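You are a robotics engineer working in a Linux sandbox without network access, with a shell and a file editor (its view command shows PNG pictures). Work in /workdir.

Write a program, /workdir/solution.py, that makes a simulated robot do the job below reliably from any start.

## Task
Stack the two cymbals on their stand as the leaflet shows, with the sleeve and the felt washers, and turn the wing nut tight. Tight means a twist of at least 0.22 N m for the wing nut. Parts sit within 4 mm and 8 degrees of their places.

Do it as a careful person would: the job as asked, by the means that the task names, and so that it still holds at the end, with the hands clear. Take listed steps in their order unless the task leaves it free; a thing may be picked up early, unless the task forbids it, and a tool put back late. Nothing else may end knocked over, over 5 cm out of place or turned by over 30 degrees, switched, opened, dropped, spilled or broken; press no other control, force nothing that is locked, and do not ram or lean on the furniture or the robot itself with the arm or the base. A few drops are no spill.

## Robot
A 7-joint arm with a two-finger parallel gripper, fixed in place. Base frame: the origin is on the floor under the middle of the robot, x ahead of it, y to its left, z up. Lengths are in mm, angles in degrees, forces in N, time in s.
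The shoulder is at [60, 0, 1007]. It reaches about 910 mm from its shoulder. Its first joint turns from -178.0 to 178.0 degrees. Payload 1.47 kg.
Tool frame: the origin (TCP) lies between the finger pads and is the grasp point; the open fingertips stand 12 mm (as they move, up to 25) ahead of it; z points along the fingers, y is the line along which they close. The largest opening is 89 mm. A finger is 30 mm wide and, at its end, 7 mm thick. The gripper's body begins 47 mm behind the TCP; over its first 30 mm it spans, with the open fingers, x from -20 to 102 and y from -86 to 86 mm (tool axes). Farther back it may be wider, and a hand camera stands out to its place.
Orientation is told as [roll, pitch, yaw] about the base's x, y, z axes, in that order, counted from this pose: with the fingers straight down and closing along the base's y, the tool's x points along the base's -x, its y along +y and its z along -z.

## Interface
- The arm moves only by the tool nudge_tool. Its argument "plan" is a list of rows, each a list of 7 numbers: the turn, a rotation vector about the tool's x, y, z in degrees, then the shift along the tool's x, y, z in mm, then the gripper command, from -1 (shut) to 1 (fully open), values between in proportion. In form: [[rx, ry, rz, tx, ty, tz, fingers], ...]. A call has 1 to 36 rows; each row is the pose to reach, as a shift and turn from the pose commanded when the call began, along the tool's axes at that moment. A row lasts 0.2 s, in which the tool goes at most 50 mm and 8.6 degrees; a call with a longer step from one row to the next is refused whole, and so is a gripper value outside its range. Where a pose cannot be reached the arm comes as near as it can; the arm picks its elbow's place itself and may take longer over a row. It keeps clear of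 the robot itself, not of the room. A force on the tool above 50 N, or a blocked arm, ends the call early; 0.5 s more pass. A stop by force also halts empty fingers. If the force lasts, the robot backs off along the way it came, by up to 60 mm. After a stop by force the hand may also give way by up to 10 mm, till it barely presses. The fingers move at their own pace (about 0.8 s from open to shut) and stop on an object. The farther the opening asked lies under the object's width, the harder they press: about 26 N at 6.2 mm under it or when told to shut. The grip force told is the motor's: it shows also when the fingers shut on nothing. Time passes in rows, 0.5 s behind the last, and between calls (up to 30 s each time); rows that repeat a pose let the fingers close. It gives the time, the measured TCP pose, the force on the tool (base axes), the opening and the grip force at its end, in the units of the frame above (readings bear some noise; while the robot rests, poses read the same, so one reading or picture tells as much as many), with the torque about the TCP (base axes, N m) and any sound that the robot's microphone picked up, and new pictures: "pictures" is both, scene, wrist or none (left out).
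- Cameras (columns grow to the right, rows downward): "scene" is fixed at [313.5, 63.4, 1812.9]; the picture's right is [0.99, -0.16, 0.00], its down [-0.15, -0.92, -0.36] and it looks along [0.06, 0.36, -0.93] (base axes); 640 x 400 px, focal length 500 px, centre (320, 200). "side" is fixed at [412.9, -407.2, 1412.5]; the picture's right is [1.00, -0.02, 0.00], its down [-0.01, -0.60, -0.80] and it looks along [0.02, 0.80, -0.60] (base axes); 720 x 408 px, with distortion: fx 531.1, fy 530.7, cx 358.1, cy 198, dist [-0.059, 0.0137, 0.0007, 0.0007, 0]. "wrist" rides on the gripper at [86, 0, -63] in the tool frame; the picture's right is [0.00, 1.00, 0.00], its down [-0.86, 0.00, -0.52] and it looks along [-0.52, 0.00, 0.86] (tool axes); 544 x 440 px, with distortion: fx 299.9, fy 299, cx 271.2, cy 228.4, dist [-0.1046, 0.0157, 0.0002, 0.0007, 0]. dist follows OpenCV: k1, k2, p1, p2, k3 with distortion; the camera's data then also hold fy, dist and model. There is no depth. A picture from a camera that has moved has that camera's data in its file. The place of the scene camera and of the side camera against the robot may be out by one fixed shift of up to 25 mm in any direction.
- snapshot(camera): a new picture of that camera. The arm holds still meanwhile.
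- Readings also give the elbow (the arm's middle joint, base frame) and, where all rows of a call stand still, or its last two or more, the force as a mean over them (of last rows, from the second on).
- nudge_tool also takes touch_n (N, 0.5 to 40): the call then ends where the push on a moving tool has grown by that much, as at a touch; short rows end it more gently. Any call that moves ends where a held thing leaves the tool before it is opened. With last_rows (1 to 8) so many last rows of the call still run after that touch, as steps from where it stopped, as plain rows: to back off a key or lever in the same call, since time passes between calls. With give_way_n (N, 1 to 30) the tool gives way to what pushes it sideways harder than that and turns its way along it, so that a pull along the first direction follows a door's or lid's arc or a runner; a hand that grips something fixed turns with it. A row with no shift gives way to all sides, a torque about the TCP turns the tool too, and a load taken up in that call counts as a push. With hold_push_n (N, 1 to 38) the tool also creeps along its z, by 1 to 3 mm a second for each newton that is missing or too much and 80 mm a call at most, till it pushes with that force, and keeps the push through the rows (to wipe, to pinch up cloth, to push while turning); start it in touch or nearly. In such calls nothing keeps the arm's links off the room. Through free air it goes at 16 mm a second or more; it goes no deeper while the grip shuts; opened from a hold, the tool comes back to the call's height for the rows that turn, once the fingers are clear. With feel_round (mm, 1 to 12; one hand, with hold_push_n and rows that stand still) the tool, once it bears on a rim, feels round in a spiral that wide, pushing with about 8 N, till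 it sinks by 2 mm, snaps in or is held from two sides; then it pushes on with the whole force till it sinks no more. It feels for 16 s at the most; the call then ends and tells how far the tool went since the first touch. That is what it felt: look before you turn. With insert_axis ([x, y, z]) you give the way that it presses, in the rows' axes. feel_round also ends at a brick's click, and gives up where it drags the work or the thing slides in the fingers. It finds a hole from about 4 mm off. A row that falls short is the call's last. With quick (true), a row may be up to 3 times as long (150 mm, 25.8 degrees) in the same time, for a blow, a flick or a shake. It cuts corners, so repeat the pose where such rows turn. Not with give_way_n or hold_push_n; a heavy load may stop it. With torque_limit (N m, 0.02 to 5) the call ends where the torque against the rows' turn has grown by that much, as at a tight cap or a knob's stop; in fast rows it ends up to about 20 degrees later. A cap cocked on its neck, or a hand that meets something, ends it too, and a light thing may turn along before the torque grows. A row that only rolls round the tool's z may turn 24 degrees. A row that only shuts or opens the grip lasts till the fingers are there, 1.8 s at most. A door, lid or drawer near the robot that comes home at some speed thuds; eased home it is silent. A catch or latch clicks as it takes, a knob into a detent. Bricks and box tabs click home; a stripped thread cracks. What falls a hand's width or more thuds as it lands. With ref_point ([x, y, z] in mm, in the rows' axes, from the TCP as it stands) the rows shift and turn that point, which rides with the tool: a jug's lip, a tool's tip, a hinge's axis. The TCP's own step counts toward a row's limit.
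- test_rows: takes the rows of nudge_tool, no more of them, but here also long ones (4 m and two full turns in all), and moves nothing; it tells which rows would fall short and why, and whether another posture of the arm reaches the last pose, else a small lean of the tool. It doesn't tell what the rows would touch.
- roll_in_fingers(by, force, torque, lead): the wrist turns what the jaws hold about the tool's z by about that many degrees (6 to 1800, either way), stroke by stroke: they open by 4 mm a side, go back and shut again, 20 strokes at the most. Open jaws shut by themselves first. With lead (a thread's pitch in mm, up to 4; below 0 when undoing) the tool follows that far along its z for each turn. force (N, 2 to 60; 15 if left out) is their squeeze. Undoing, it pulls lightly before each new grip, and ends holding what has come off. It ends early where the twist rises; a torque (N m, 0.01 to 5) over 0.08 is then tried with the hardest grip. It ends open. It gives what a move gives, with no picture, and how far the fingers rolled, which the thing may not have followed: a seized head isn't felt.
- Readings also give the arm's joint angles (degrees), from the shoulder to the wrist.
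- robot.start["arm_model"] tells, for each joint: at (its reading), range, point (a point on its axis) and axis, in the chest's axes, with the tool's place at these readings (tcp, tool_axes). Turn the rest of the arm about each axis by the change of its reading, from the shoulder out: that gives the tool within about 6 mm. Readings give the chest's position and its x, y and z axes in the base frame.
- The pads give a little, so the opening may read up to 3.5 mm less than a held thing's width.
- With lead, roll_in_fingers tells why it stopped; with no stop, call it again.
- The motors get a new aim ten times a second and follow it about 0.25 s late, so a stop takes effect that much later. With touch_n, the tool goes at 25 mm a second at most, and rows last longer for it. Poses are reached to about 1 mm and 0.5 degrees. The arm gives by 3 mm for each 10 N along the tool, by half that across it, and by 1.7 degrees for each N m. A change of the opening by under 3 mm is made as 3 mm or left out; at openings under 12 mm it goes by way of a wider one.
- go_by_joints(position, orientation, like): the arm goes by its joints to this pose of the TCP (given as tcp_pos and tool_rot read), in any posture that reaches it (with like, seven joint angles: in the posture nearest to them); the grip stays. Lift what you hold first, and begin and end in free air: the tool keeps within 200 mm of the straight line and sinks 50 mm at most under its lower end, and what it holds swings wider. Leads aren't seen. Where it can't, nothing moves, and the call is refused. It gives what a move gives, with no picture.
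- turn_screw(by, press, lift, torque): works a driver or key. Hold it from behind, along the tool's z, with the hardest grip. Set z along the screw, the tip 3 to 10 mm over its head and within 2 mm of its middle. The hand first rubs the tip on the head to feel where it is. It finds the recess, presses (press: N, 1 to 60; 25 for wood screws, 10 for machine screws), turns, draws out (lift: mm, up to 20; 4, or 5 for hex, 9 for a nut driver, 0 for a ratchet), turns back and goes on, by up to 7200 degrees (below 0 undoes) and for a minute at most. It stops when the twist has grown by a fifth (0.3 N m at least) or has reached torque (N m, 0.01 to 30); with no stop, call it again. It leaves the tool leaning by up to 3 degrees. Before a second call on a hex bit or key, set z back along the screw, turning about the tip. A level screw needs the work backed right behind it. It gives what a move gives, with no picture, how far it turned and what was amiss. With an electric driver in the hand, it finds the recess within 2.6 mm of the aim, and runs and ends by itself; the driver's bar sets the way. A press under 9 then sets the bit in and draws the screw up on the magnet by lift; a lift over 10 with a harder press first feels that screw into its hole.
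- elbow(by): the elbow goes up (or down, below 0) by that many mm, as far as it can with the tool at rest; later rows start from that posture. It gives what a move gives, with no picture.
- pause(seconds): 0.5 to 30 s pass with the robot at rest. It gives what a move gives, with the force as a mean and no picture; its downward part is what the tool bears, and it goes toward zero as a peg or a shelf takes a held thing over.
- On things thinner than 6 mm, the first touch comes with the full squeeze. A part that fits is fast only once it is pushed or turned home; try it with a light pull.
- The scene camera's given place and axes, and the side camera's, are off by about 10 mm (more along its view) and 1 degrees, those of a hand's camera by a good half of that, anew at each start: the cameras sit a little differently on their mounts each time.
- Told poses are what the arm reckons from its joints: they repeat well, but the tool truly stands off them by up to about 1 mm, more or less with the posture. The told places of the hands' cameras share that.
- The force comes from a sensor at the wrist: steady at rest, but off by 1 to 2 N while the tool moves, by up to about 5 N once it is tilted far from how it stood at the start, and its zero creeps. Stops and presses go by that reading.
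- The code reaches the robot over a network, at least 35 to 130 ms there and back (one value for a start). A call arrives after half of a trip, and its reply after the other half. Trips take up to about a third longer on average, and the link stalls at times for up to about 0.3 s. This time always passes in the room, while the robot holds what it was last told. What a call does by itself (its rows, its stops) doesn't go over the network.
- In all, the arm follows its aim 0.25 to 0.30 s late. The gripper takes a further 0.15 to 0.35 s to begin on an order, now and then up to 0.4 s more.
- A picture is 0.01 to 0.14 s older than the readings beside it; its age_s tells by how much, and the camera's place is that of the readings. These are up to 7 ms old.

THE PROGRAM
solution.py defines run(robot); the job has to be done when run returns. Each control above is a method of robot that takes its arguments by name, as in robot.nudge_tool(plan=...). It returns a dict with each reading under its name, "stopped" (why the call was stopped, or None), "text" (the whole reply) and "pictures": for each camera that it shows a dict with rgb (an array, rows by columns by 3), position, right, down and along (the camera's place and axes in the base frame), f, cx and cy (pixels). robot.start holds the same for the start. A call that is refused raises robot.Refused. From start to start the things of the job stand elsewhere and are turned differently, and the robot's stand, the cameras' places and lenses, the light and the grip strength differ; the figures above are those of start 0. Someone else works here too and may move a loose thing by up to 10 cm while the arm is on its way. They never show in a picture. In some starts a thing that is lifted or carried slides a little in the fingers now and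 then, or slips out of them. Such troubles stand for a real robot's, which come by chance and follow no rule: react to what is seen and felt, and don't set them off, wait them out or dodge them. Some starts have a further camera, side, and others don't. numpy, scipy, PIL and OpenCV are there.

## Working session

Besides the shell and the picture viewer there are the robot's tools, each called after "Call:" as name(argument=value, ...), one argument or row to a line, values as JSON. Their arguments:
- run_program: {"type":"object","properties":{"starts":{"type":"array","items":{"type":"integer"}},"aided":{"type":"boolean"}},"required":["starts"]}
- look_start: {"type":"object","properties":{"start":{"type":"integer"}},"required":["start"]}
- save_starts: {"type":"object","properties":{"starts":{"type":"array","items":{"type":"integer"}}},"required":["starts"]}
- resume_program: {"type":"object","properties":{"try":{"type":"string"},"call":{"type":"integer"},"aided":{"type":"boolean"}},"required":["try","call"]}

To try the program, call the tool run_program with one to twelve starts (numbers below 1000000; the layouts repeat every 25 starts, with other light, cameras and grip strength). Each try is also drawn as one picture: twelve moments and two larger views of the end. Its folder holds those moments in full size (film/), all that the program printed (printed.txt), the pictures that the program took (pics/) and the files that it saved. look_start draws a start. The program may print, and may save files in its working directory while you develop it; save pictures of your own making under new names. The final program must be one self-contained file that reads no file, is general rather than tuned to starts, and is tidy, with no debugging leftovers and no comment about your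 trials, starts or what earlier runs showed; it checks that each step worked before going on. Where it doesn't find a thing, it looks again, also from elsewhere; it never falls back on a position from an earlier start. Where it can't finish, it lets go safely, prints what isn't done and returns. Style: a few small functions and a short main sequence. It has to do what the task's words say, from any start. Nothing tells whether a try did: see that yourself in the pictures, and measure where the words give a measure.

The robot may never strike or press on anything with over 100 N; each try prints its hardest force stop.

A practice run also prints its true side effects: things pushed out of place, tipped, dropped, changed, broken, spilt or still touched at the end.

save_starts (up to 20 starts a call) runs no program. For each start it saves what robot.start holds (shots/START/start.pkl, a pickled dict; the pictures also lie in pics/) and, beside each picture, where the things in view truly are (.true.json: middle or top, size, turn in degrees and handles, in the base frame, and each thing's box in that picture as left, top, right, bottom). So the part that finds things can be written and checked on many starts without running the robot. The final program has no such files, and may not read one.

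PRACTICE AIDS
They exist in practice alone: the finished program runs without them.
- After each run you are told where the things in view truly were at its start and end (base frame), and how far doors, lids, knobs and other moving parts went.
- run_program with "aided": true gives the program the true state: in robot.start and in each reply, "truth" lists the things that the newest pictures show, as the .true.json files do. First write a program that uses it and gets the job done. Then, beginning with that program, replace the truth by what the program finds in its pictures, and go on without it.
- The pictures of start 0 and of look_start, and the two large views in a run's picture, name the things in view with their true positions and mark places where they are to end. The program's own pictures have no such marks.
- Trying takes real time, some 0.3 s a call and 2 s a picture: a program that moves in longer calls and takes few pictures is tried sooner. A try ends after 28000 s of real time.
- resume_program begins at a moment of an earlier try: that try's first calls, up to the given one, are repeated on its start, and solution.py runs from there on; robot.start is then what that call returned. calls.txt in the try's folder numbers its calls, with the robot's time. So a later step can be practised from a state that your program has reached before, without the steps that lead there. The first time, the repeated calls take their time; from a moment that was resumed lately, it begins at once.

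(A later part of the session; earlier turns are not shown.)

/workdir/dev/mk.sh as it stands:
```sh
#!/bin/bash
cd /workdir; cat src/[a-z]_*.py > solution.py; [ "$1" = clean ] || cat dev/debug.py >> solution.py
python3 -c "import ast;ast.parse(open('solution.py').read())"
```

```bash
cd /workdir; cat src/f_steps.py; cat dev/debug.py
```

```text
# Picking up and putting down

CRAMPED, NO_ROOM = 100, 200     # costs: from the first a part may be pushed instead, from the second a way is not tried


def grasps(part, pose, room):
    """Ways to take a small part: a cost, the tool's pose, the grip, and the part's pose in the hand."""
    floor, rolls = pose(part.shape.corners)[:, 2].min(), range(-20, 21, 10) if part is NUT else (0,)
    for grip in part.grips:
        for (yaw, tilt), pitch, roll in product(grip.turns, grip.pitches, rolls):
            square = turn(UP * yaw) @ FINGERS_DOWN @ turn([tilt, 0, 0]) @ turn([0, pitch, 0])
            R, width = pose.R @ square @ turn([roll, 0, 0]), grip.width + 9
            if R[2, 2] > -.45:
                continue
            straight = grip is part.grips[0] and pitch == roll == 0
            shift = 0 if straight or tilt else np.clip(30 * R[2, 0], -11, 11)
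            tool = Pose(pose(UP * grip.centre), R) @ Pose(np.array([shift, 0, grip.bite - grip.short - tip(grip.width)]))
            low = min(tool(fingers(w))[:, 2].min() for w in (width, grip.width))
            rise = max(0, floor + .3 - low) / -R[2, 2]
            tool, bite = tool.back(rise), grip.bite - rise - np.radians(abs(roll)) * grip.width / 2
            if bite > 1.5 and (cost := room.trouble(tool.back(70), width)) < 40:
                cost = max(cost, *(room.trouble(tool.back(by), width, below=True) for by in (0, 35)))
                cost += 4 * max(0, 6 - bite) + 20 * (not straight) + 25 * (abs(pitch) > 70) + .15 * abs(pitch) + .4 * abs(roll)
                yield cost, tool, grip, Pose(tool.inverse()(pose(UP * grip.centre)), square.T) @ Pose(-UP * grip.centre)


def best(scene, part, ways):
    """The cheapest way to get at a part, other than those tried before if there is a choice."""
    ways = [way for way in ways if way[0] < NO_ROOM]
    if not ways:
        raise Setback(f'there is no room to take the {part.name}')
    way = min(ways, key=lambda way: way[0] + scene.shunned(way[1]))
    scene.misses.append(way[1])
    return way[1:]


def pushes(scene, part, pose):
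    """Ways to push a part over the table into the open with shut fingers: a cost, the tool's first pose, the direction."""
    before, after, corners = Room(scene, None), Room(scene, part), pose(part.shape.corners)
    middle = np.r_[(corners.min(0) + corners.max(0))[:2] / 2, scene.stand[2]]
    for to in map(heading, range(0, 360, 30)):
        free = after.free(middle + 70 * to[None])[0]
        if free < 20 or corners[:, 2].min() > middle[2] + 4:
            continue
        for facing, yaw, lean in product(range(0, 360, 30), range(0, 360, 90), (0, 25, 40, 55)):
            tool = Pose(middle, down(facing, yaw, lean)).back(tip(0) - 10)
            tool = tool.shifted(UP * (middle[2] + 3 - tool(fingers(0))[:, 2].min()))
            start = tool.shifted(-50 * to)
            cost = max(before.trouble(start.back(110), 0), *(before.trouble(start.back(by), 0, below=True) for by in (0, 50)),
                       *(after.trouble(tool.shifted(by * to), 0, below=True) for by in (0, 50)))
            yield CRAMPED + 3 * cost + max(0, 60 - free) / 2, start, to


def push_out(scene, part, start, to):
    arm = scene.arm
    arm.travel(start.back(110), 0)
    if arm.feel(start, force=4) < 3:
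        pushed = max(0, 70 - arm.feel(start.shifted(100 * to)))
        scene.places[part] = scene.places[part].shifted(pushed * to)
        arm.go(start, step=10)
    arm.go(start.back(110), step=20)


def firm(arm, grip):
    return arm.holds() and abs(arm.gap - grip.width) < 9


def pick_small(scene, part, tool, grip, hold):
    """Takes a small part and notes its pose in the hand. It goes straight back if it slips or brings a load with it."""
    arm, width, scene.hold = scene.arm, grip.width + 9, hold
    arm.travel(tool.back(70), width)
    arm.go(tool.back(50))
    unladen = arm.reply['contact_force'][2]
    if arm.feel(tool, force=4) < 3:
        arm.grip(grip.squeeze)
        there = arm.pose
        scene.hold = hold.shifted((there.inverse() @ tool).p * [1, 0, 1])
        if firm(arm, grip) and arm.move(there.back(12), step=3, touch_n=8) and unladen - arm.reply['contact_force'][2] < 1.7:
            if arm.move(tool.back(70)) and firm(arm, grip):
                return
        if arm.holds():
            arm.feel(there)
            arm.grip(width)
    arm.go(tool.back(70))
    raise Setback(f'the fingers did not get the {part.name}')


def take_small(scene, part, pose):
    ways = list(grasps(part, pose, Room(scene, part)))
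    if all(way[0] > CRAMPED for way in ways):
        ways += pushes(scene, part, pose)
    way = best(scene, part, ways)
    (pick_small if isinstance(way[1], Grip) else push_out)(scene, part, *way)


def free_spots(scene, room, size):
    """Three places nearby with room round them and within easy reach, each with a cost."""
    spots = GRID[::3, ::3].reshape(-1, 3)
    loss = np.maximum(size + 30 - room.free(spots), 0) + .3 * np.maximum(abs(apart(spots, SHOULDER) - 540) - 60, 0)
    loss += .03 * apart(spots, scene.arm.pose.p)
    for _ in range(3):
        spot = spots[loss.argmin()]
        yield spot + UP * scene.stand[2], loss.min()
        loss[apart(spots, spot) < 80] = np.inf


def withdrawn(tool):
    """The tool drawn back on the level, as far as it takes to get a lower finger out from under a part."""
    return tool.shifted(-30 * abs(tool.R[2, 1]) * tool.R[:, 2] * [1, 1, 0])


def set_down(scene, part):
    """Puts the held part on a free spot, as nearly upright as the hand can."""
    arm, hold, room, found = scene.arm, scene.hold, Room(scene, part), []
    tilts = [0, 12, 25, 33, *(tilt for tilt, _, _ in part.lies if tilt >= 90)]
    for spot, cost in free_spots(scene, room, norm(part.shape.corners, axis=1).max()):
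        for yaw, tilt, axis in product(range(0, 360, 20), tilts, [*hold.R[:2], *-hold.R[:2]]):
            if abs(axis[2]) < .5 and (tilt < 90 or abs(axis @ hold.R[1]) > .9):
                R = turn(UP * yaw) @ turn(tilt * axis)
                pose = Pose(spot - UP * (part.shape.corners @ R[2]).min(), R)
                tool = pose @ hold.inverse()
                found.append((cost + .6 * tilt + max(room.trouble(t, arm.gap + 6) for t in (tool, withdrawn(tool))), pose))
    pose = min(found, key=lambda f: f[0])[1]
    tool = pose @ hold.inverse()
    arm.travel(tool.shifted(UP * 30))
    arm.feel(tool.shifted(-UP * 8))
    scene.places[part] = pose
    arm.grip(arm.gap + 12 - 8 * abs(tool.R[2, 1]))
    arm.go(withdrawn(arm.pose), step=4)
    arm.go(arm.pose.back(70))


def level(facing, pitch, side):
    """Fingers pointing along a heading and closing up and down, the camera to the right or to the left."""
    z, x = turn(pitch * heading(facing + 90)) @ heading(facing), heading(facing - 90 * side)
    return np.c_[x, np.cross(z, x), z]


def at_rim(part, pose, facing, side, lift, pitch, width):
    """The tool with its lower finger under a cymbal's rim, which it has raised by the angle lift."""
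    (r, drop), R = part.rim, level(facing, pitch, side)
    frame = Pose(pose.p, aligned(np.eye(3), pose.R[:, 2])) @ Pose(14 * heading(facing) + UP, turn(lift * heading(facing + 90)))
    rim = frame(-(r + 14) * heading(facing) - (drop + 1) * UP)
    return Pose(rim, R) @ Pose(np.array([0, -side * width / 2, 28 - tip(width)]))


def pick_cymbal(scene, part, pose):
    """Slips a finger under the rim, tips the cymbal on its post and pinches it; notes its pose in the hand."""
    arm, room, ways = scene.arm, Room(scene, part), []
    for order, off in enumerate((30, 45, 20, 60, -30, -45, -20, -60)):
        facing, side = bearing(pose.p) + off, np.sign(off)
        scoop = [at_rim(part, pose, facing, side, 16 * k, 33 - 25 * k, 34 - 20 * k) for k in np.linspace(0, 1, 7)]
        entry = scoop[0] @ Pose(np.array([0, 5 * side, 0]))
        cost = room.trouble(entry, 34) + room.trouble(entry.back(25), 34) + room.trouble(scoop[-1], 14)
        ways.append((cost + 2 * order, entry, scoop, off))
    entry, scoop, off = best(scene, part, ways)
    scene.hold = at_rim(part, Pose(0 * UP), 0, np.sign(off), 0, -8, 2).inverse()
    arm.travel(entry.back(50), 34)
    if arm.feel(entry, force=4) < 3:
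        arm.go(*scoop, width=np.linspace(34, 14, 7))
        arm.go(at_rim(part, pose, bearing(pose.p) + off, np.sign(off), 16, 8, 2), width=0)
        arm.grip(0)
        if arm.holds():
            return arm.go(arm.pose.shifted(UP * 25), step=5)
    arm.go(entry.back(50), width=34)
    raise Setback(f'the fingers did not get the {part.name}')


# Putting on the rod

def over_rod(stand, hold, R, z, lean=0):
    """The tool that holds a part on the rod's axis at height z, upright but for a lean about the tool's x."""
    facing = np.degrees(np.arctan2(R[1, 2], R[0, 2]))
    R = aligned(R, turn(lean * heading(facing + 90)) @ UP, hold.R[:, 2])
    return Pose(stand + UP * z - R @ hold.p, R)


def lower(arm, tool, z, force=2.5):
    """Lowers the hand till it touches; tool is its pose for height 0. Gives the height reached."""
    arm.feel(tool.shifted(UP * z), force=force)
    return arm.pose.p[2] - tool.p[2]


def tap_past(arm, tool, top, offsets, depth):
    """Taps at the offsets until the held part sinks past an edge; gives tool with the offset that passed."""
    z = top
    for offset in offsets:
        tool_there = tool.shifted(offset)
        above = tool_there.shifted(UP * (max(z, top - 2) + 3.5))
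        arm.move(arm.pose.shifted(UP * max(0, above.p[2] - arm.pose.p[2])), above, step=8, touch_n=6)
        z = lower(arm, tool_there, top - depth - 4)
        if not arm.holds():
            raise Setback('the part slipped out')
        if z < top - depth:
            return tool_there


def centred(arm, tool):
    """Feels for the rod from both ends of two lines across the hole; gives tool with the rod in the middle."""
    z = UP * (arm.pose.p[2] - tool.p[2])
    for line in (tool.R[:, 0], np.cross(UP, tool.R[:, 0])):
        ends = []
        for sign in (1, -1):
            arm.move(tool.shifted(z), touch_n=6)
            arm.move(tool.shifted(z + sign * 7 * line), step=1.5, touch_n=2.2)
            ends.append((arm.pose.p - tool.p) @ line)
        tool = tool.shifted(np.mean(ends) * line)
    arm.move(tool.shifted(z), touch_n=6)
    return tool


def hover_over_rod(scene, part, hold, least):
    """Carries a part to the stand, wherever that is by then; gives the tool's pose for height 0."""
    arm, a, room = scene.arm, bearing(scene.stand), Room(scene, part)
    ways = [down(a, 120 if part is NUT else 0)]
    if part.rim:
        side = np.sign(-hold.R[1, 2])
        ways = [level(a + side * off, 4, side) for off in (45, 30, 60, 20, 75)]
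    tools = [over_rod(scene.stand, hold, R, 0, part.lean) for R in ways]
    tool = min(tools, key=lambda tool: np.rint(room.trouble(tool.shifted(UP * ROD_TOP), 14) / 8))
    arm.travel(tool.shifted(UP * (ROD_TOP + 30)))
    moved = scene.follow_stand([arm.look()], least)
    return hover_over_rod(scene, part, hold, 1.5) if moved else tool


def onto_rod(scene, part, hold):
    """Gets the rod's end into the hole of a held part. That may have slid in the hand, so it is done by touch."""
    arm = scene.arm
    for least in 8, 1.5:
        tool = hover_over_rod(scene, part, hold, least)
        offsets = spiral(2.5, 7)
        if not part.rim:
            aside = tool.shifted(5 * tool.R[:, 1])
            arm.go(aside.shifted(UP * (ROD_TOP + 25)))
            slid = lower(arm, aside, ROD_TOP - 15) - ROD_TOP
            tool, offsets = tool.shifted(UP * slid), spiral(1, 1) + spiral(2.2 if part.soft else 1, 4)
            if slid < -13:
                continue
        if passed := tap_past(arm, tool, ROD_TOP, offsets, 2.5 if part is NUT else 5):
            return passed
    raise Setback(f'the {part.name} did not go over the rod')


def past_sleeve(arm, tool):
    """Works a cymbal's close-fitting hole over the sleeve's end."""
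    for _ in range(4):
        tool = centred(arm, tool)
        if passed := tap_past(arm, tool, SLEEVE_TOP, spiral(.7, 1) + spiral(.9, 1)[1:], 4):
            return passed
    raise Setback('the cymbal did not go over the sleeve')


def thread_on(scene, part, hold):
    """Takes a held part down the rod. A squeezed felt stops on the sleeve's end, and drops once it is let go."""
    arm, tool = scene.arm, onto_rod(scene, part, hold)
    if part is NUT:
        screw(arm, 230, 2, hold.p)
    elif part.soft:
        lower(arm, centred(arm, tool), part.seat - 1)
    elif part.rim:
        lower(arm, past_sleeve(arm, tool), part.seat - 1, 6)
    else:
        for _ in range(4):
            if lower(arm, tool, part.seat - 1, 6) < part.seat + 2:
                break
            tool = Pose(np.r_[arm.pose.p[:2], tool.p[2]], tool.R)


def let_go(arm, part):
    if part.rim:
        arm.grip(14)
        arm.go(arm.pose.shifted(-45 * arm.pose.R[:, 2] * [1, 1, 0] - 6 * UP), step=4)
    else:
        arm.grip(62 if part is NUT else arm.gap + 16)
        arm.go(arm.pose.shifted(UP * 40))


def screw(arm, by, sink=0, centre=(0, 0, 0), **options):
    """Turns the hand clockwise about the upright through a point of the tool frame."""
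    axis = Pose(arm.pose(np.array(centre)))
    start, parts = axis.inverse() @ arm.pose, np.linspace(0, 1, int(by // 8) + 2)[1:]
    return arm.move(*(Pose(axis.p - UP * sink * k, turn(-UP * by * k)) @ start for k in parts), **options)


def tighten(scene, pose):
    """Turns the nut down by half turns, and at last in small steps, until the twist is well over the mark."""
    arm, a = scene.arm, bearing(scene.stand)
    yaw = (np.degrees(np.arctan2(pose.R[1, 0], pose.R[0, 0])) - a + 50) % 180 - 50
    place = scene.stand + UP * (NUT_HOME + 5.5 + tip(21))
    arm.travel(Pose(place + UP * 30, down(a, yaw)), 62)
    for _ in range(26):
        arm.go(Pose(place, down(a, yaw)), width=62)
        arm.go(Pose(place, down(a, yaw)))
        rest = arm.reply['moment'][2]
        arm.grip(0)
        if not 17 < arm.gap < 40:
            break
        screw(arm, 90 - twist(arm.pose)[2], .9, torque_limit=.15)
        while twist(arm.pose)[2] < 87:
            screw(arm, 2)
            if arm.reply['moment'][2] - rest > TIGHT:
                return let_go(arm, NUT)
        arm.grip(62)
        yaw = 90
    let_go(arm, NUT)
    raise Setback('the wing nut did not get tight')


# The job

def draw_near(scene):
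    """Slides the bare stand by its column to where an upright hand reaches over it."""
    arm, a = scene.arm, bearing(scene.stand)
    tool, way = Pose(scene.stand + UP * 70, down(a, 0, 75)).back(5), (660 - apart(scene.stand, SHOULDER)) * heading(a)
    scene.stand = None
    arm.travel(tool.back(60), 50)
    if arm.feel(tool, force=5) < 3 and arm.move(tool, width=0):
        arm.move(tool.shifted(way), step=5)
    arm.grip(50)
    arm.go(arm.pose.back(60))


def put_on(scene, part):
    """One round of work on a part; tells whether it is seen to be in its place.

    A part that lies askew is only picked up, to be put down in a better pose.
    """
    if scene.stand is None:
        scene.find_stand()
        if apart(scene.stand, SHOULDER) > 676:
            return draw_near(scene)
    arm, pose = scene.arm, scene.locate(part)
    if scene.seated(part, pose):
        if part is NUT:
            tighten(scene, pose)
            return scene.locate(NUT).p[2] < scene.stand[2] + NUT_HOME + 3
        return True
    (pick_cymbal if part.rim else take_small)(scene, part, pose)
    if part.rim or (firm(arm, part.grips[0]) and scene.hold.R[2, 2] < -.997):
        try:
            thread_on(scene, part, scene.hold)
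        finally:
            scene.places[part] = scene.seat(part)
        let_go(arm, part)
    return False


def attempt(step, scene, part):
    """Gives what a step gives; after a setback it tells why and backs off."""
    arm = scene.arm
    try:
        return step(scene, part)
    except (Setback, arm.robot.Refused) as why:
        print(f'{part.name}: {why}')
        arm.move(arm.pose.shifted(UP * 30), touch_n=10)
        arm.move(arm.pose)


def persist(scene, part):
    """Works on a part round after round; a part still in the hand after a round is put down."""
    for _ in range(24):
        if attempt(put_on, scene, part):
            return True
        for _ in range(3):
            if scene.arm.holds():
                attempt(set_down, scene, part)
    return False


def run(robot):
    scene = Scene(Arm(robot))
    for part in STACK:
        if not persist(scene, part):
            print('Not done:', ', '.join(part.name for part in STACK[len(scene.done):]))
            break
        scene.add(part)
    scene.arm.move(scene.arm.overhead(scene.arm.pose.shifted(UP * 40)))


# ---- practice only ----
import pickle, time, sys
np.set_printoptions(precision=1, suppress=True, linewidth=200)
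LOG = open('log.txt', 'w'); DBG = dict(n=0, part=None, arm=None, truth=[])
def log(*a): print(*a, file=LOG, flush=True)
TN = {'sleeve': ('cymbal sleeve', 22), 'red felt': ('red felt washer', 6), 'first black felt': ('black felt washer', 6), 'second black felt': ('black felt washer', 6),
      'wing nut': ('wing nut', 11.5), 'large cymbal': ('large cymbal', -9), 'small cymbal': ('small cymbal', -7.5)}
def true_of(part, near):
    L = [t for t in DBG['truth'] if t['name'] == TN[part.name][0]]
    return min(L, key=lambda t: norm(t['centre'] - near)) if L else None
def versus(part, pose):
    t = true_of(part, pose.p)
    return '' if t is None else f"err {pose(UP * TN[part.name][1]) - t['centre']} tilt {angle(pose.R[:, 2], UP):.1f}/{t['tilt']} roll {90 - angle(pose.R[:, 0], UP):.0f}"
def short(s): return '' if not s else 'TOUCH' if 'changed by as much' in s else s[:90]
_read = Arm.read
def read(self, r):
    _read(self, r); DBG['arm'] = self; DBG['n'] += 1
    if r.get('truth'): DBG['truth'] = r['truth']
    f = sys._getframe(1)
    while f.f_code.co_name in ('move', 'go', 'feel', 'grip', 'read', 'travel', 'screw', 'wrapped', 'lower'): f = f.f_back
    t = true_of(DBG['part'], self.pose.p) if DBG['part'] else None
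    extra = f"| {t['centre']} t{t['tilt']} hand {self.pose.inverse()(np.array(t['centre']))}" if t and self.width < 80 else ''
    log(f"  {DBG['n'] - 1} {r['time_s']:.0f}s {f.f_code.co_name} {self.pose.p} tw{twist(self.pose).round().astype(int)} F{r['contact_force']} M{r['moment'][2]} w{self.gap}/{r['grasp_force']} J{np.round(r['joint angles']).astype(int)[[2, 4, 5, 6]]} {short(r['stopped'])} {r.get('sound') or ''} {extra}")
Arm.read = read
def look(self, in_the_way=()):
    r = self.robot.snapshot(camera='wrist'); DBG['n'] += 1
    if r.get('truth'): DBG['truth'] = r['truth']
    f = sys._getframe(1); f = f.f_back if f.f_code.co_name == 'look_from' else f; f = f.f_back if f.f_code.co_name in ('look_at_stand', 'look_at') else f
    r['reading'] = {k: v for k, v in self.reply.items() if k != 'pictures'}; r['mount'] = self.mount.copy()
    r['extra'] = dict(part=DBG['part'] and DBG['part'].name, hold=tuple(f.f_locals['hold']) if f.f_locals.get('hold') is not None else None, stand=DBG.get('scene') and DBG['scene'].stand, way=list(in_the_way))
    pickle.dump(r, open(f"{DBG['n'] - 1:03d}_{f.f_code.co_name}.pkl", 'wb'))
    return View(r['pictures']['wrist'], self.mount, [*(self.pose(finger(self.gap, s)) for s in (-1, 1)), *in_the_way])
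Arm.look = look
def wrap(owner, name, after=None, before=None):
    old = owner[name] if isinstance(owner, dict) else getattr(owner, name)
    def wrapped(*a, **k):
        if before: before(*a)
        try: out = old(*a, **k)
        except Setback as e: log('SETBACK in', name, e); raise
        if after:
            s = after(out, *a, **k)
            if s: log(s)
        return out
    if isinstance(owner, dict): owner[name] = wrapped
    else: setattr(owner, name, wrapped)
G = globals()
def _b(scene, part, *a): DBG['part'] = part; DBG['scene'] = scene; log('==', part.name)
wrap(G, 'put_on', before=_b)
wrap(G, 'set_down')
wrap(Scene, 'find_stand', lambda o, s: f'stand {s.stand} mount {s.arm.mount}')
wrap(Scene, 'follow_stand', lambda o, s, v, l: f'follow {o} {s.stand} score {score(s.stack, v, Pose(s.stand)):.2f} fit {fit(s.stack, v, Pose(s.stand), (0,0,0,30,30,0)).p - s.stand}')
wrap(Scene, 'survey', lambda o, s: 'survey ' + ' '.join(f'{p.name[:7]}{q.p.round()}' for p, q in s.places.items()))
wrap(Scene, 'locate', lambda o, s, p: f'located {p.name} {o.p} {versus(p, o)}')
wrap(G, 'recognise', lambda o, p, v, *a, **k: k.get('tries') and f'recognise {o[0]:.2f} {o[1].p} tilt {angle(o[1].R[:, 2], UP):.1f}')

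wrap(G, 'best', lambda o, sc, p, w: f'way cost {min(x[0] for x in w if x[1] is o[0]):.0f} width {o[1].width} off axis {angle(o[2].R[:, 2], -UP):.0f}' if len(o) == 3 and not p.rim else f'push {o[0].p} z {o[0].R[:, 2]} to {o[1]}' if len(o) == 2 else '')
import os, glob
if os.path.exists('/workdir/dev/resume.txt'):
    def run(robot):
        d, n = open('/workdir/dev/resume.txt').read().split()
        arm = Arm(robot); scene = Scene(arm); V = []
        for f in sorted(glob.glob(f'/workdir/runs/{d}/*survey.pkl'))[:5]:
            e = pickle.load(open(f, 'rb')); r = e['reading']; arm.mount[:] = e['mount']
            tool = Pose(np.array(r['tcp_pos']), Rotation.from_euler('xyz', r['tool_rot'], degrees=True).as_matrix() @ FINGERS_DOWN)
            V.append(View(e['pictures']['wrist'], arm.mount, [tool(finger(r['gripper_width'], s)) for s in (-1, 1)]))
        scene.stand = e['extra']['stand']; scene.map_table(*mosaic(V, 749)[:2])
        scene.stand = pickle.load(open(sorted(glob.glob(f'/workdir/runs/{d}/*locate.pkl'))[-1], 'rb'))['extra']['stand']
        for part in STACK[2], STACK[4]: scene.guess_cymbal(part, V)
        for part in STACK[:int(n)]:
            scene.done.append(part); scene.stack = Shape(*scene.stack.pieces, *(piece + UP * part.seat for piece in part.shape.pieces))
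        for part in STACK[int(n):]:
            if not persist(scene, part): print('Not done', part.name); break
            scene.add(part)
if os.path.exists('/workdir/dev/short.txt'):
    def tighten(scene, pose): raise SystemExit
```

```bash
cd /workdir; ls dev/resume.txt dev/short.txt 2>&1; dev/mk.sh; wc -l solution.py; ls runs | tail -5; df -h /workdir | tail -1
```

```text
ls: cannot access 'dev/resume.txt': No such file or directory
ls: cannot access 'dev/short.txt': No such file or directory
1174 solution.py
040_start280
040_start281
040_start282
041_start276
042_start276
/dev/vda        252G   14G   68G  17% /
```

Call:
run_program(
  starts=[283,284,285,286,287,288,289,290,291,292,293,294],
  aided=true,
)

```text
start 283: the program ran to its end; ended at 819 s after 414 calls; force stops 0; side effects: none; picture: runs/043_start283/film.png
truly, at the start (base frame, mm): cymbal stand middle [571.0, 379.0, 823.0], turned -57.0 degrees; cymbal sleeve middle [722.0, -18.0, 768.0], turned 15.0 degrees; red felt washer middle [162.0, 612.0, 746.0], turned -28.0 degrees; large cymbal middle [412.0, 597.0, 800.0], turned -53.0 degrees; black felt washer middle [308.0, 669.0, 751.0], turned 106.0 degrees; small cymbal middle [826.0, 195.0, 801.0], turned -47.0 degrees; black felt washer middle [299.0, 405.0, 753.0], turned -40.0 degrees; wing nut middle [642.0, 87.0, 761.0], turned 164.0 degrees; cymbal board middle [786.0, 157.0, 779.0], turned -47.0 degrees
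truly, at the end (base frame, mm): cymbal stand middle [571.0, 379.0, 823.0], turned -57.0 degrees; cymbal sleeve middle [571.0, 379.0, 867.0], turned 58.0 degrees; red felt washer middle [573.0, 378.0, 861.0], turned -69.0 degrees; large cymbal middle [572.0, 378.0, 857.0], turned -62.0 degrees; black felt washer middle [572.0, 378.0, 888.0], turned 101.0 degrees; small cymbal middle [572.0, 378.0, 872.0], turned -11.0 degrees; black felt washer middle [573.0, 378.0, 874.0], turned -41.0 degrees; wing nut middle [571.0, 379.0, 905.0], turned 0.0 degrees; cymbal leaflet middle [806.0, 579.0, 873.0], turned -36.0 degrees; cymbal board middle [786.0, 158.0, 779.0], turned -47.0 degrees; felt board middle [376.0, 570.0, 779.0], turned -53.0 degrees

start 284: the program ran to its end; ended at 878 s after 437 calls; force stops 0; side effects: none; picture: runs/043_start284/film.png
truly, at the start (base frame, mm): cymbal stand middle [521.0, 292.0, 823.0], turned -58.0 degrees; cymbal sleeve middle [625.0, 42.0, 771.0], turned -74.0 degrees; red felt washer middle [256.0, 455.0, 755.0], turned 58.0 degrees; large cymbal middle [348.0, 534.0, 800.0], turned -50.0 degrees; black felt washer middle [230.0, 577.0, 754.0], turned -148.0 degrees; small cymbal middle [733.0, 100.0, 801.0], turned -47.0 degrees; black felt washer middle [331.0, 376.0, 754.0], turned -169.0 degrees; wing nut middle [806.0, -30.0, 752.0], turned 49.0 degrees; felt board middle [314.0, 505.0, 779.0], turned -50.0 degrees; red synth plug middle [293.0, 725.0, 747.0], turned -45.0 degrees; red synth plug middle [275.0, 743.0, 747.0], turned -45.0 degrees; yellow synth plug middle [260.0, 758.0, 747.0], turned -45.0 degrees
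truly, at the end (base frame, mm): cymbal stand middle [429.0, 298.0, 823.0], turned -60.0 degrees; cymbal sleeve middle [429.0, 299.0, 867.0], turned -33.0 degrees; red felt washer middle [428.0, 299.0, 861.0], turned 55.0 degrees; large cymbal middle [429.0, 299.0, 857.0], turned -89.0 degrees; black felt washer middle [429.0, 298.0, 887.0], turned 126.0 degrees; small cymbal middle [429.0, 298.0, 872.0], turned 12.0 degrees; black felt washer middle [429.0, 298.0, 874.0], turned 85.0 degrees; wing nut middle [429.0, 298.0, 905.0], turned -54.0 degrees; felt board middle [314.0, 505.0, 779.0], turned -50.0 degrees; cymbal board middle [693.0, 63.0, 779.0], turned -47.0 degrees; cymbal leaflet middle [748.0, 550.0, 873.0], turned -39.0 degrees

start 285: the program ran to its end; ended at 1843 s after 804 calls; force stops 0; side effects: none; picture: runs/043_start285/film.png
truly, at the start (base frame, mm): cymbal stand middle [525.0, 260.0, 823.0], turned -43.0 degrees; cymbal sleeve middle [770.0, -164.0, 762.0], turned -46.0 degrees; red felt washer middle [276.0, 276.0, 751.0], turned -23.0 degrees; large cymbal middle [350.0, 506.0, 800.0], turned -45.0 degrees; black felt washer middle [100.0, 473.0, 746.0], turned 146.0 degrees; small cymbal middle [762.0, 79.0, 801.0], turned -43.0 degrees; black felt washer middle [317.0, 349.0, 755.0], turned 148.0 degrees; wing nut middle [605.0, 59.0, 761.0], turned -165.0 degrees; felt board middle [318.0, 474.0, 779.0], turned -45.0 degrees
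truly, at the end (base frame, mm): cymbal stand middle [525.0, 260.0, 823.0], turned -43.0 degrees; cymbal sleeve middle [525.0, 259.0, 867.0], turned -16.0 degrees; red felt washer middle [526.0, 259.0, 861.0], turned -51.0 degrees; large cymbal middle [525.0, 259.0, 857.0], turned -62.0 degrees; black felt washer middle [525.0, 259.0, 888.0], turned 93.0 degrees; small cymbal middle [525.0, 259.0, 872.0], turned 10.0 degrees; black felt washer middle [525.0, 259.0, 874.0], turned 115.0 degrees; wing nut middle [525.0, 260.0, 905.0], turned 40.0 degrees; felt board middle [318.0, 474.0, 779.0], turned -45.0 degrees
wing nut: the wing nut was not where it was expected
wing nut: the wing nut was not where it was expected
wing nut: the wing nut was not where it was expected
wing nut: the wing nut was not where it was expected
wing nut: the wing nut was not where it was expected
wing nut: the wing nut was not where it was expected
wing nut: the wing nut was not where it was expected
wing nut: the wing nut was not where it was expected
wing nut: the wing nut was not where it was expected
wing nut: the wing nut was not where it was expected
wing nut: the wing nut was not where it was expected
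wing nut: the wing nut was not where it was expected
wing nut: the wing nut was not where it was expected
wing nut: the wing nut was not where it was expected
wing nut: the wing nut was not where it was expected
wing nut: the wing nut was not where it was expected
wing nut: the wing nut was not where it was expected
wing nut: the wing nut was not where it was expected
wing nut: the wing nut was not where it was expected
wing nut: the wing nut was not where it was expected
wing nut: the wing nut was not where it was expected
wing nut: the wing nut was not where it was expected
wing nut: the wing nut was not where it was expected
Not done: wing nut

start 286: the program ran to its end; ended at 884 s after 437 calls; force stops 0; side effects: none; picture: runs/043_start286/film.png
truly, at the start (base frame, mm): cymbal stand middle [484.0, 438.0, 823.0], turned -53.0 degrees; cymbal sleeve middle [603.0, 264.0, 768.0], turned 35.0 degrees; red felt washer middle [191.0, 604.0, 755.0], turned -144.0 degrees; large cymbal middle [326.0, 674.0, 800.0], turned -50.0 degrees; black felt washer middle [183.0, 677.0, 755.0], turned 1.0 degrees; small cymbal middle [774.0, 263.0, 801.0], turned -47.0 degrees; black felt washer middle [136.0, 574.0, 752.0], turned 15.0 degrees; wing nut middle [650.0, 129.0, 761.0], turned -114.0 degrees; felt board middle [291.0, 645.0, 779.0], turned -50.0 degrees
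truly, at the end (base frame, mm): cymbal stand middle [484.0, 438.0, 823.0], turned -53.0 degrees; cymbal sleeve middle [483.0, 437.0, 867.0], turned 47.0 degrees; red felt washer middle [483.0, 438.0, 861.0], turned -174.0 degrees; large cymbal middle [484.0, 437.0, 857.0], turned -58.0 degrees; black felt washer middle [483.0, 437.0, 874.0], turned -43.0 degrees; small cymbal middle [483.0, 436.0, 872.0], turned -7.0 degrees; black felt washer middle [484.0, 437.0, 888.0], turned -31.0 degrees; wing nut middle [484.0, 438.0, 905.0], turned 21.0 degrees; cymbal leaflet middle [712.0, 674.0, 873.0], turned -46.0 degrees; cymbal board middle [734.0, 226.0, 779.0], turned -47.0 degrees; felt board middle [291.0, 645.0, 779.0], turned -50.0 degrees
first black felt: the arm did not arrive (stopped in row 11: the held thing left the tool; the commanded pose is now the measured one)
first black felt: the first black felt was not where it was expected
first black felt: the arm did not arrive (stopped in row 16: the held thing left the tool; the commanded pose is now the measured one)

start 287: the program ran to its end; ended at 876 s after 429 calls; force stops 0; side effects: none; picture: runs/043_start287/film.png
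truly, at the start (base frame, mm): cymbal stand middle [595.0, 343.0, 823.0], turned -54.0 degrees; cymbal sleeve middle [811.0, -77.0, 766.0], turned -114.0 degrees; red felt washer middle [331.0, 390.0, 755.0], turned -134.0 degrees; large cymbal middle [420.0, 576.0, 800.0], turned -45.0 degrees; black felt washer middle [219.0, 606.0, 746.0], turned 91.0 degrees; small cymbal middle [831.0, 145.0, 801.0], turned -39.0 degrees; black felt washer middle [410.0, 386.0, 746.0], turned 90.0 degrees; wing nut middle [709.0, 66.0, 761.0], turned 141.0 degrees
truly, at the end (base frame, mm): cymbal stand middle [596.0, 343.0, 823.0], turned -54.0 degrees; cymbal sleeve middle [596.0, 343.0, 867.0], turned -78.0 degrees; red felt washer middle [595.0, 343.0, 861.0], turned -160.0 degrees; large cymbal middle [596.0, 343.0, 857.0], turned -56.0 degrees; black felt washer middle [596.0, 343.0, 874.0], turned 47.0 degrees; small cymbal middle [596.0, 343.0, 872.0], turned -3.0 degrees; black felt washer middle [596.0, 344.0, 888.0], turned -11.0 degrees; wing nut middle [596.0, 343.0, 905.0], turned -20.0 degrees; cymbal board middle [797.0, 102.0, 779.0], turned -39.0 degrees; cymbal leaflet middle [871.0, 582.0, 873.0], turned -44.0 degrees; felt board middle [389.0, 545.0, 779.0], turned -45.0 degrees
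wing nut: the fingers did not get the wing nut

start 288: the program ran to its end; ended at 896 s after 431 calls; force stops 0; side effects: none; picture: runs/043_start288/film.png
truly, at the start (base frame, mm): cymbal stand middle [590.0, 407.0, 823.0], turned -44.0 degrees; cymbal sleeve middle [626.0, 242.0, 762.0], turned 1.0 degrees; red felt washer middle [301.0, 469.0, 755.0], turned 82.0 degrees; large cymbal middle [373.0, 676.0, 800.0], turned -44.0 degrees; black felt washer middle [228.0, 696.0, 751.0], turned 2.0 degrees; small cymbal middle [843.0, 250.0, 801.0], turned -43.0 degrees; black felt washer middle [428.0, 530.0, 746.0], turned -102.0 degrees; wing nut middle [713.0, 66.0, 755.0], turned 91.0 degrees
truly, at the end (base frame, mm): cymbal stand middle [590.0, 407.0, 823.0], turned -44.0 degrees; cymbal sleeve middle [589.0, 407.0, 867.0], turned 9.0 degrees; red felt washer middle [590.0, 407.0, 861.0], turned 52.0 degrees; large cymbal middle [589.0, 407.0, 857.0], turned -58.0 degrees; black felt washer middle [589.0, 408.0, 888.0], turned -72.0 degrees; small cymbal middle [589.0, 408.0, 872.0], turned -12.0 degrees; black felt washer middle [589.0, 408.0, 874.0], turned -124.0 degrees; wing nut middle [590.0, 407.0, 905.0], turned -134.0 degrees; cymbal board middle [806.0, 210.0, 779.0], turned -43.0 degrees; cymbal leaflet middle [799.0, 671.0, 873.0], turned -51.0 degrees; felt board middle [341.0, 644.0, 779.0], turned -44.0 degrees
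sleeve: the fingers did not get the sleeve
sleeve: the sleeve was not where it was expected

start 289: the program ran to its end; ended at 849 s after 396 calls; force stops 0; side effects: none; picture: runs/043_start289/film.png
truly, at the start (base frame, mm): cymbal stand middle [514.0, 278.0, 823.0], turned -29.0 degrees; cymbal sleeve middle [708.0, -132.0, 766.0], turned 54.0 degrees; red felt washer middle [468.0, 529.0, 753.0], turned -175.0 degrees; large cymbal middle [326.0, 533.0, 800.0], turned -39.0 degrees; black felt washer middle [203.0, 389.0, 755.0], turned -74.0 degrees; small cymbal middle [772.0, 110.0, 801.0], turned -44.0 degrees; black felt washer middle [112.0, 603.0, 746.0], turned -149.0 degrees; wing nut middle [629.0, 168.0, 752.0], turned -123.0 degrees; felt board middle [298.0, 498.0, 779.0], turned -39.0 degrees
truly, at the end (base frame, mm): cymbal stand middle [514.0, 278.0, 823.0], turned -29.0 degrees; cymbal sleeve middle [514.0, 279.0, 867.0], turned 81.0 degrees; red felt washer middle [514.0, 279.0, 861.0], turned 80.0 degrees; large cymbal middle [514.0, 280.0, 857.0], turned -58.0 degrees; black felt washer middle [514.0, 279.0, 888.0], turned -119.0 degrees; small cymbal middle [514.0, 279.0, 872.0], turned 5.0 degrees; black felt washer middle [514.0, 278.0, 874.0], turned 161.0 degrees; wing nut middle [514.0, 278.0, 905.0], turned 37.0 degrees; cymbal board middle [734.0, 71.0, 779.0], turned -44.0 degrees; cymbal leaflet middle [782.0, 541.0, 873.0], turned -32.0 degrees; felt board middle [298.0, 498.0, 779.0], turned -39.0 degrees
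sleeve: the arm did not arrive (stopped in row 11: the held thing left the tool; the commanded pose is now the measured one)
sleeve: the sleeve was not where it was expected

start 290: the program ran to its end; ended at 893 s after 414 calls; force stops 0; side effects: none; picture: runs/043_start290/film.png
truly, at the start (base frame, mm): cymbal stand middle [476.0, 302.0, 823.0], turned -53.0 degrees; cymbal sleeve middle [787.0, -28.0, 766.0], turned 170.0 degrees; red felt washer middle [218.0, 673.0, 746.0], turned -101.0 degrees; large cymbal middle [314.0, 541.0, 800.0], turned -45.0 degrees; black felt washer middle [338.0, 376.0, 746.0], turned 18.0 degrees; small cymbal middle [756.0, 129.0, 801.0], turned -40.0 degrees; black felt washer middle [247.0, 432.0, 755.0], turned 73.0 degrees; wing nut middle [530.0, 27.0, 752.0], turned 147.0 degrees; felt board middle [283.0, 509.0, 779.0], turned -45.0 degrees; red synth plug middle [293.0, 725.0, 747.0], turned -45.0 degrees
truly, at the end (base frame, mm): cymbal stand middle [476.0, 302.0, 823.0], turned -54.0 degrees; cymbal sleeve middle [476.0, 302.0, 867.0], turned 145.0 degrees; red felt washer middle [476.0, 303.0, 861.0], turned -141.0 degrees; large cymbal middle [476.0, 302.0, 857.0], turned -60.0 degrees; black felt washer middle [476.0, 302.0, 874.0], turned -69.0 degrees; small cymbal middle [476.0, 302.0, 872.0], turned 15.0 degrees; black felt washer middle [476.0, 302.0, 888.0], turned 37.0 degrees; wing nut middle [476.0, 302.0, 905.0], turned 38.0 degrees; cymbal board middle [721.0, 87.0, 779.0], turned -40.0 degrees; felt board middle [283.0, 509.0, 779.0], turned -45.0 degrees; cymbal leaflet middle [762.0, 562.0, 873.0], turned -57.0 degrees
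sleeve: the arm did not arrive (stopped in row 5: the held thing left the tool; the commanded pose is now the measured one)
sleeve: the sleeve was not where it was expected

start 291: the program ran to its end; ended at 1167 s after 577 calls; force stops 0; side effects: none; picture: runs/043_start291/film.png
truly, at the start (base frame, mm): cymbal stand middle [626.0, 304.0, 823.0], turned -38.0 degrees; cymbal sleeve middle [751.0, -56.0, 762.0], turned 37.0 degrees; red felt washer middle [382.0, 403.0, 755.0], turned 94.0 degrees; large cymbal middle [419.0, 559.0, 800.0], turned -46.0 degrees; black felt washer middle [217.0, 492.0, 755.0], turned 8.0 degrees; small cymbal middle [855.0, 166.0, 801.0], turned -45.0 degrees; black felt washer middle [199.0, 584.0, 746.0], turned 66.0 degrees; wing nut middle [810.0, 251.0, 761.0], turned 60.0 degrees; felt board middle [387.0, 527.0, 779.0], turned -46.0 degrees
truly, at the end (base frame, mm): cymbal stand middle [539.0, 270.0, 823.0], turned -38.0 degrees; cymbal sleeve middle [539.0, 270.0, 867.0], turned 53.0 degrees; red felt washer middle [538.0, 270.0, 861.0], turned 74.0 degrees; large cymbal middle [538.0, 270.0, 857.0], turned -44.0 degrees; black felt washer middle [539.0, 269.0, 874.0], turned -13.0 degrees; small cymbal middle [539.0, 269.0, 872.0], turned 3.0 degrees; black felt washer middle [539.0, 270.0, 888.0], turned 12.0 degrees; wing nut middle [539.0, 270.0, 905.0], turned -15.0 degrees; cymbal board middle [817.0, 128.0, 779.0], turned -45.0 degrees; felt board middle [387.0, 527.0, 779.0], turned -46.0 degrees
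sleeve: the stand was not found
sleeve: the arm did not arrive (stopped in row 14: the held thing left the tool; the commanded pose is now the measured one)
sleeve: the sleeve was not where it was expected
sleeve: the sleeve was not where it was expected
first black felt: the arm did not arrive (stopped in row 9: the held thing left the tool; the commanded pose is now the measured one)
first black felt: the first black felt was not where it was expected
first black felt: the fingers did not get the first black felt

start 292: the program ran to its end; ended at 838 s after 421 calls; force stops 0; side effects: none; picture: runs/043_start292/film.png
truly, at the start (base frame, mm): cymbal stand middle [405.0, 369.0, 823.0], turned -32.0 degrees; cymbal sleeve middle [559.0, 250.0, 767.0], turned 131.0 degrees; red felt washer middle [-2.0, 602.0, 746.0], turned -14.0 degrees; large cymbal middle [238.0, 595.0, 800.0], turned -45.0 degrees; black felt washer middle [141.0, 509.0, 755.0], turned -150.0 degrees; small cymbal middle [674.0, 209.0, 801.0], turned -33.0 degrees; black felt washer middle [95.0, 615.0, 752.0], turned -71.0 degrees; wing nut middle [545.0, 121.0, 761.0], turned -113.0 degrees; felt board middle [206.0, 563.0, 779.0], turned -45.0 degrees
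truly, at the end (base frame, mm): cymbal stand middle [405.0, 369.0, 823.0], turned -32.0 degrees; cymbal sleeve middle [405.0, 368.0, 867.0], turned 154.0 degrees; red felt washer middle [405.0, 368.0, 861.0], turned -70.0 degrees; large cymbal middle [405.0, 368.0, 857.0], turned -42.0 degrees; black felt washer middle [405.0, 368.0, 887.0], turned -138.0 degrees; small cymbal middle [405.0, 368.0, 872.0], turned 23.0 degrees; black felt washer middle [405.0, 369.0, 874.0], turned -150.0 degrees; wing nut middle [405.0, 369.0, 905.0], turned -39.0 degrees; cymbal board middle [643.0, 163.0, 779.0], turned -33.0 degrees; felt board middle [206.0, 563.0, 779.0], turned -45.0 degrees; cymbal leaflet middle [669.0, 623.0, 873.0], turned -48.0 degrees
second black felt: the fingers did not get the second black felt

start 293: the program ran to its end; ended at 1247 s after 611 calls; force stops 0; side effects: none; picture: runs/043_start293/film.png
truly, at the start (base frame, mm): cymbal stand middle [557.0, 294.0, 823.0], turned -19.0 degrees; cymbal sleeve middle [732.0, -91.0, 771.0], turned 111.0 degrees; red felt washer middle [334.0, 359.0, 755.0], turned -173.0 degrees; large cymbal middle [385.0, 541.0, 800.0], turned -45.0 degrees; black felt washer middle [148.0, 524.0, 746.0], turned -148.0 degrees; small cymbal middle [823.0, 110.0, 801.0], turned -47.0 degrees; black felt washer middle [506.0, 474.0, 746.0], turned -133.0 degrees; wing nut middle [866.0, -29.0, 749.0], turned -121.0 degrees
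truly, at the end (base frame, mm): cymbal stand middle [557.0, 294.0, 823.0], turned -19.0 degrees; cymbal sleeve middle [557.0, 294.0, 867.0], turned 144.0 degrees; red felt washer middle [557.0, 295.0, 861.0], turned 127.0 degrees; large cymbal middle [557.0, 294.0, 857.0], turned -71.0 degrees; black felt washer middle [557.0, 294.0, 888.0], turned 166.0 degrees; small cymbal middle [557.0, 293.0, 872.0], turned -5.0 degrees; black felt washer middle [556.0, 294.0, 874.0], turned -74.0 degrees; wing nut middle [557.0, 294.0, 905.0], turned 170.0 degrees; cymbal leaflet middle [818.0, 496.0, 873.0], turned -51.0 degrees; cymbal board middle [782.0, 73.0, 779.0], turned -47.0 degrees; felt board middle [357.0, 511.0, 779.0], turned -44.0 degrees
red felt: the fingers did not get the red felt
wing nut: the arm did not arrive (stopped in row 4: the held thing left the tool; the commanded pose is now the measured one)
wing nut: the wing nut was not where it was expected
wing nut: the fingers did not get the wing nut
wing nut: the wing nut was not where it was expected

start 294: the program ran to its end; ended at 799 s after 413 calls; force stops 0; side effects: none; picture: runs/043_start294/film.png
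truly, at the start (base frame, mm): cymbal stand middle [463.0, 311.0, 823.0], turned -73.0 degrees; cymbal sleeve middle [741.0, -45.0, 762.0], turned 151.0 degrees; red felt washer middle [333.0, 447.0, 746.0], turned 159.0 degrees; large cymbal middle [279.0, 576.0, 800.0], turned -45.0 degrees; black felt washer middle [122.0, 636.0, 746.0], turned -30.0 degrees; small cymbal middle [719.0, 148.0, 801.0], turned -47.0 degrees; black felt washer middle [248.0, 418.0, 755.0], turned -64.0 degrees; wing nut middle [697.0, 33.0, 761.0], turned 33.0 degrees; felt board middle [247.0, 545.0, 779.0], turned -45.0 degrees; cymbal board middle [680.0, 110.0, 779.0], turned -47.0 degrees; cymbal leaflet middle [706.0, 593.0, 873.0], turned -29.0 degrees
truly, at the end (base frame, mm): cymbal stand middle [404.0, 288.0, 823.0], turned -74.0 degrees; cymbal sleeve middle [404.0, 288.0, 867.0], turned -165.0 degrees; red felt washer middle [403.0, 287.0, 861.0], turned -119.0 degrees; large cymbal middle [403.0, 287.0, 857.0], turned -44.0 degrees; black felt washer middle [404.0, 288.0, 888.0], turned -67.0 degrees; small cymbal middle [404.0, 287.0, 872.0], turned 24.0 degrees; black felt washer middle [404.0, 288.0, 874.0], turned -104.0 degrees; wing nut middle [404.0, 288.0, 905.0], turned -133.0 degrees; cymbal board middle [680.0, 110.0, 779.0], turned -47.0 degrees; felt board middle [247.0, 545.0, 779.0], turned -45.0 degrees
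```

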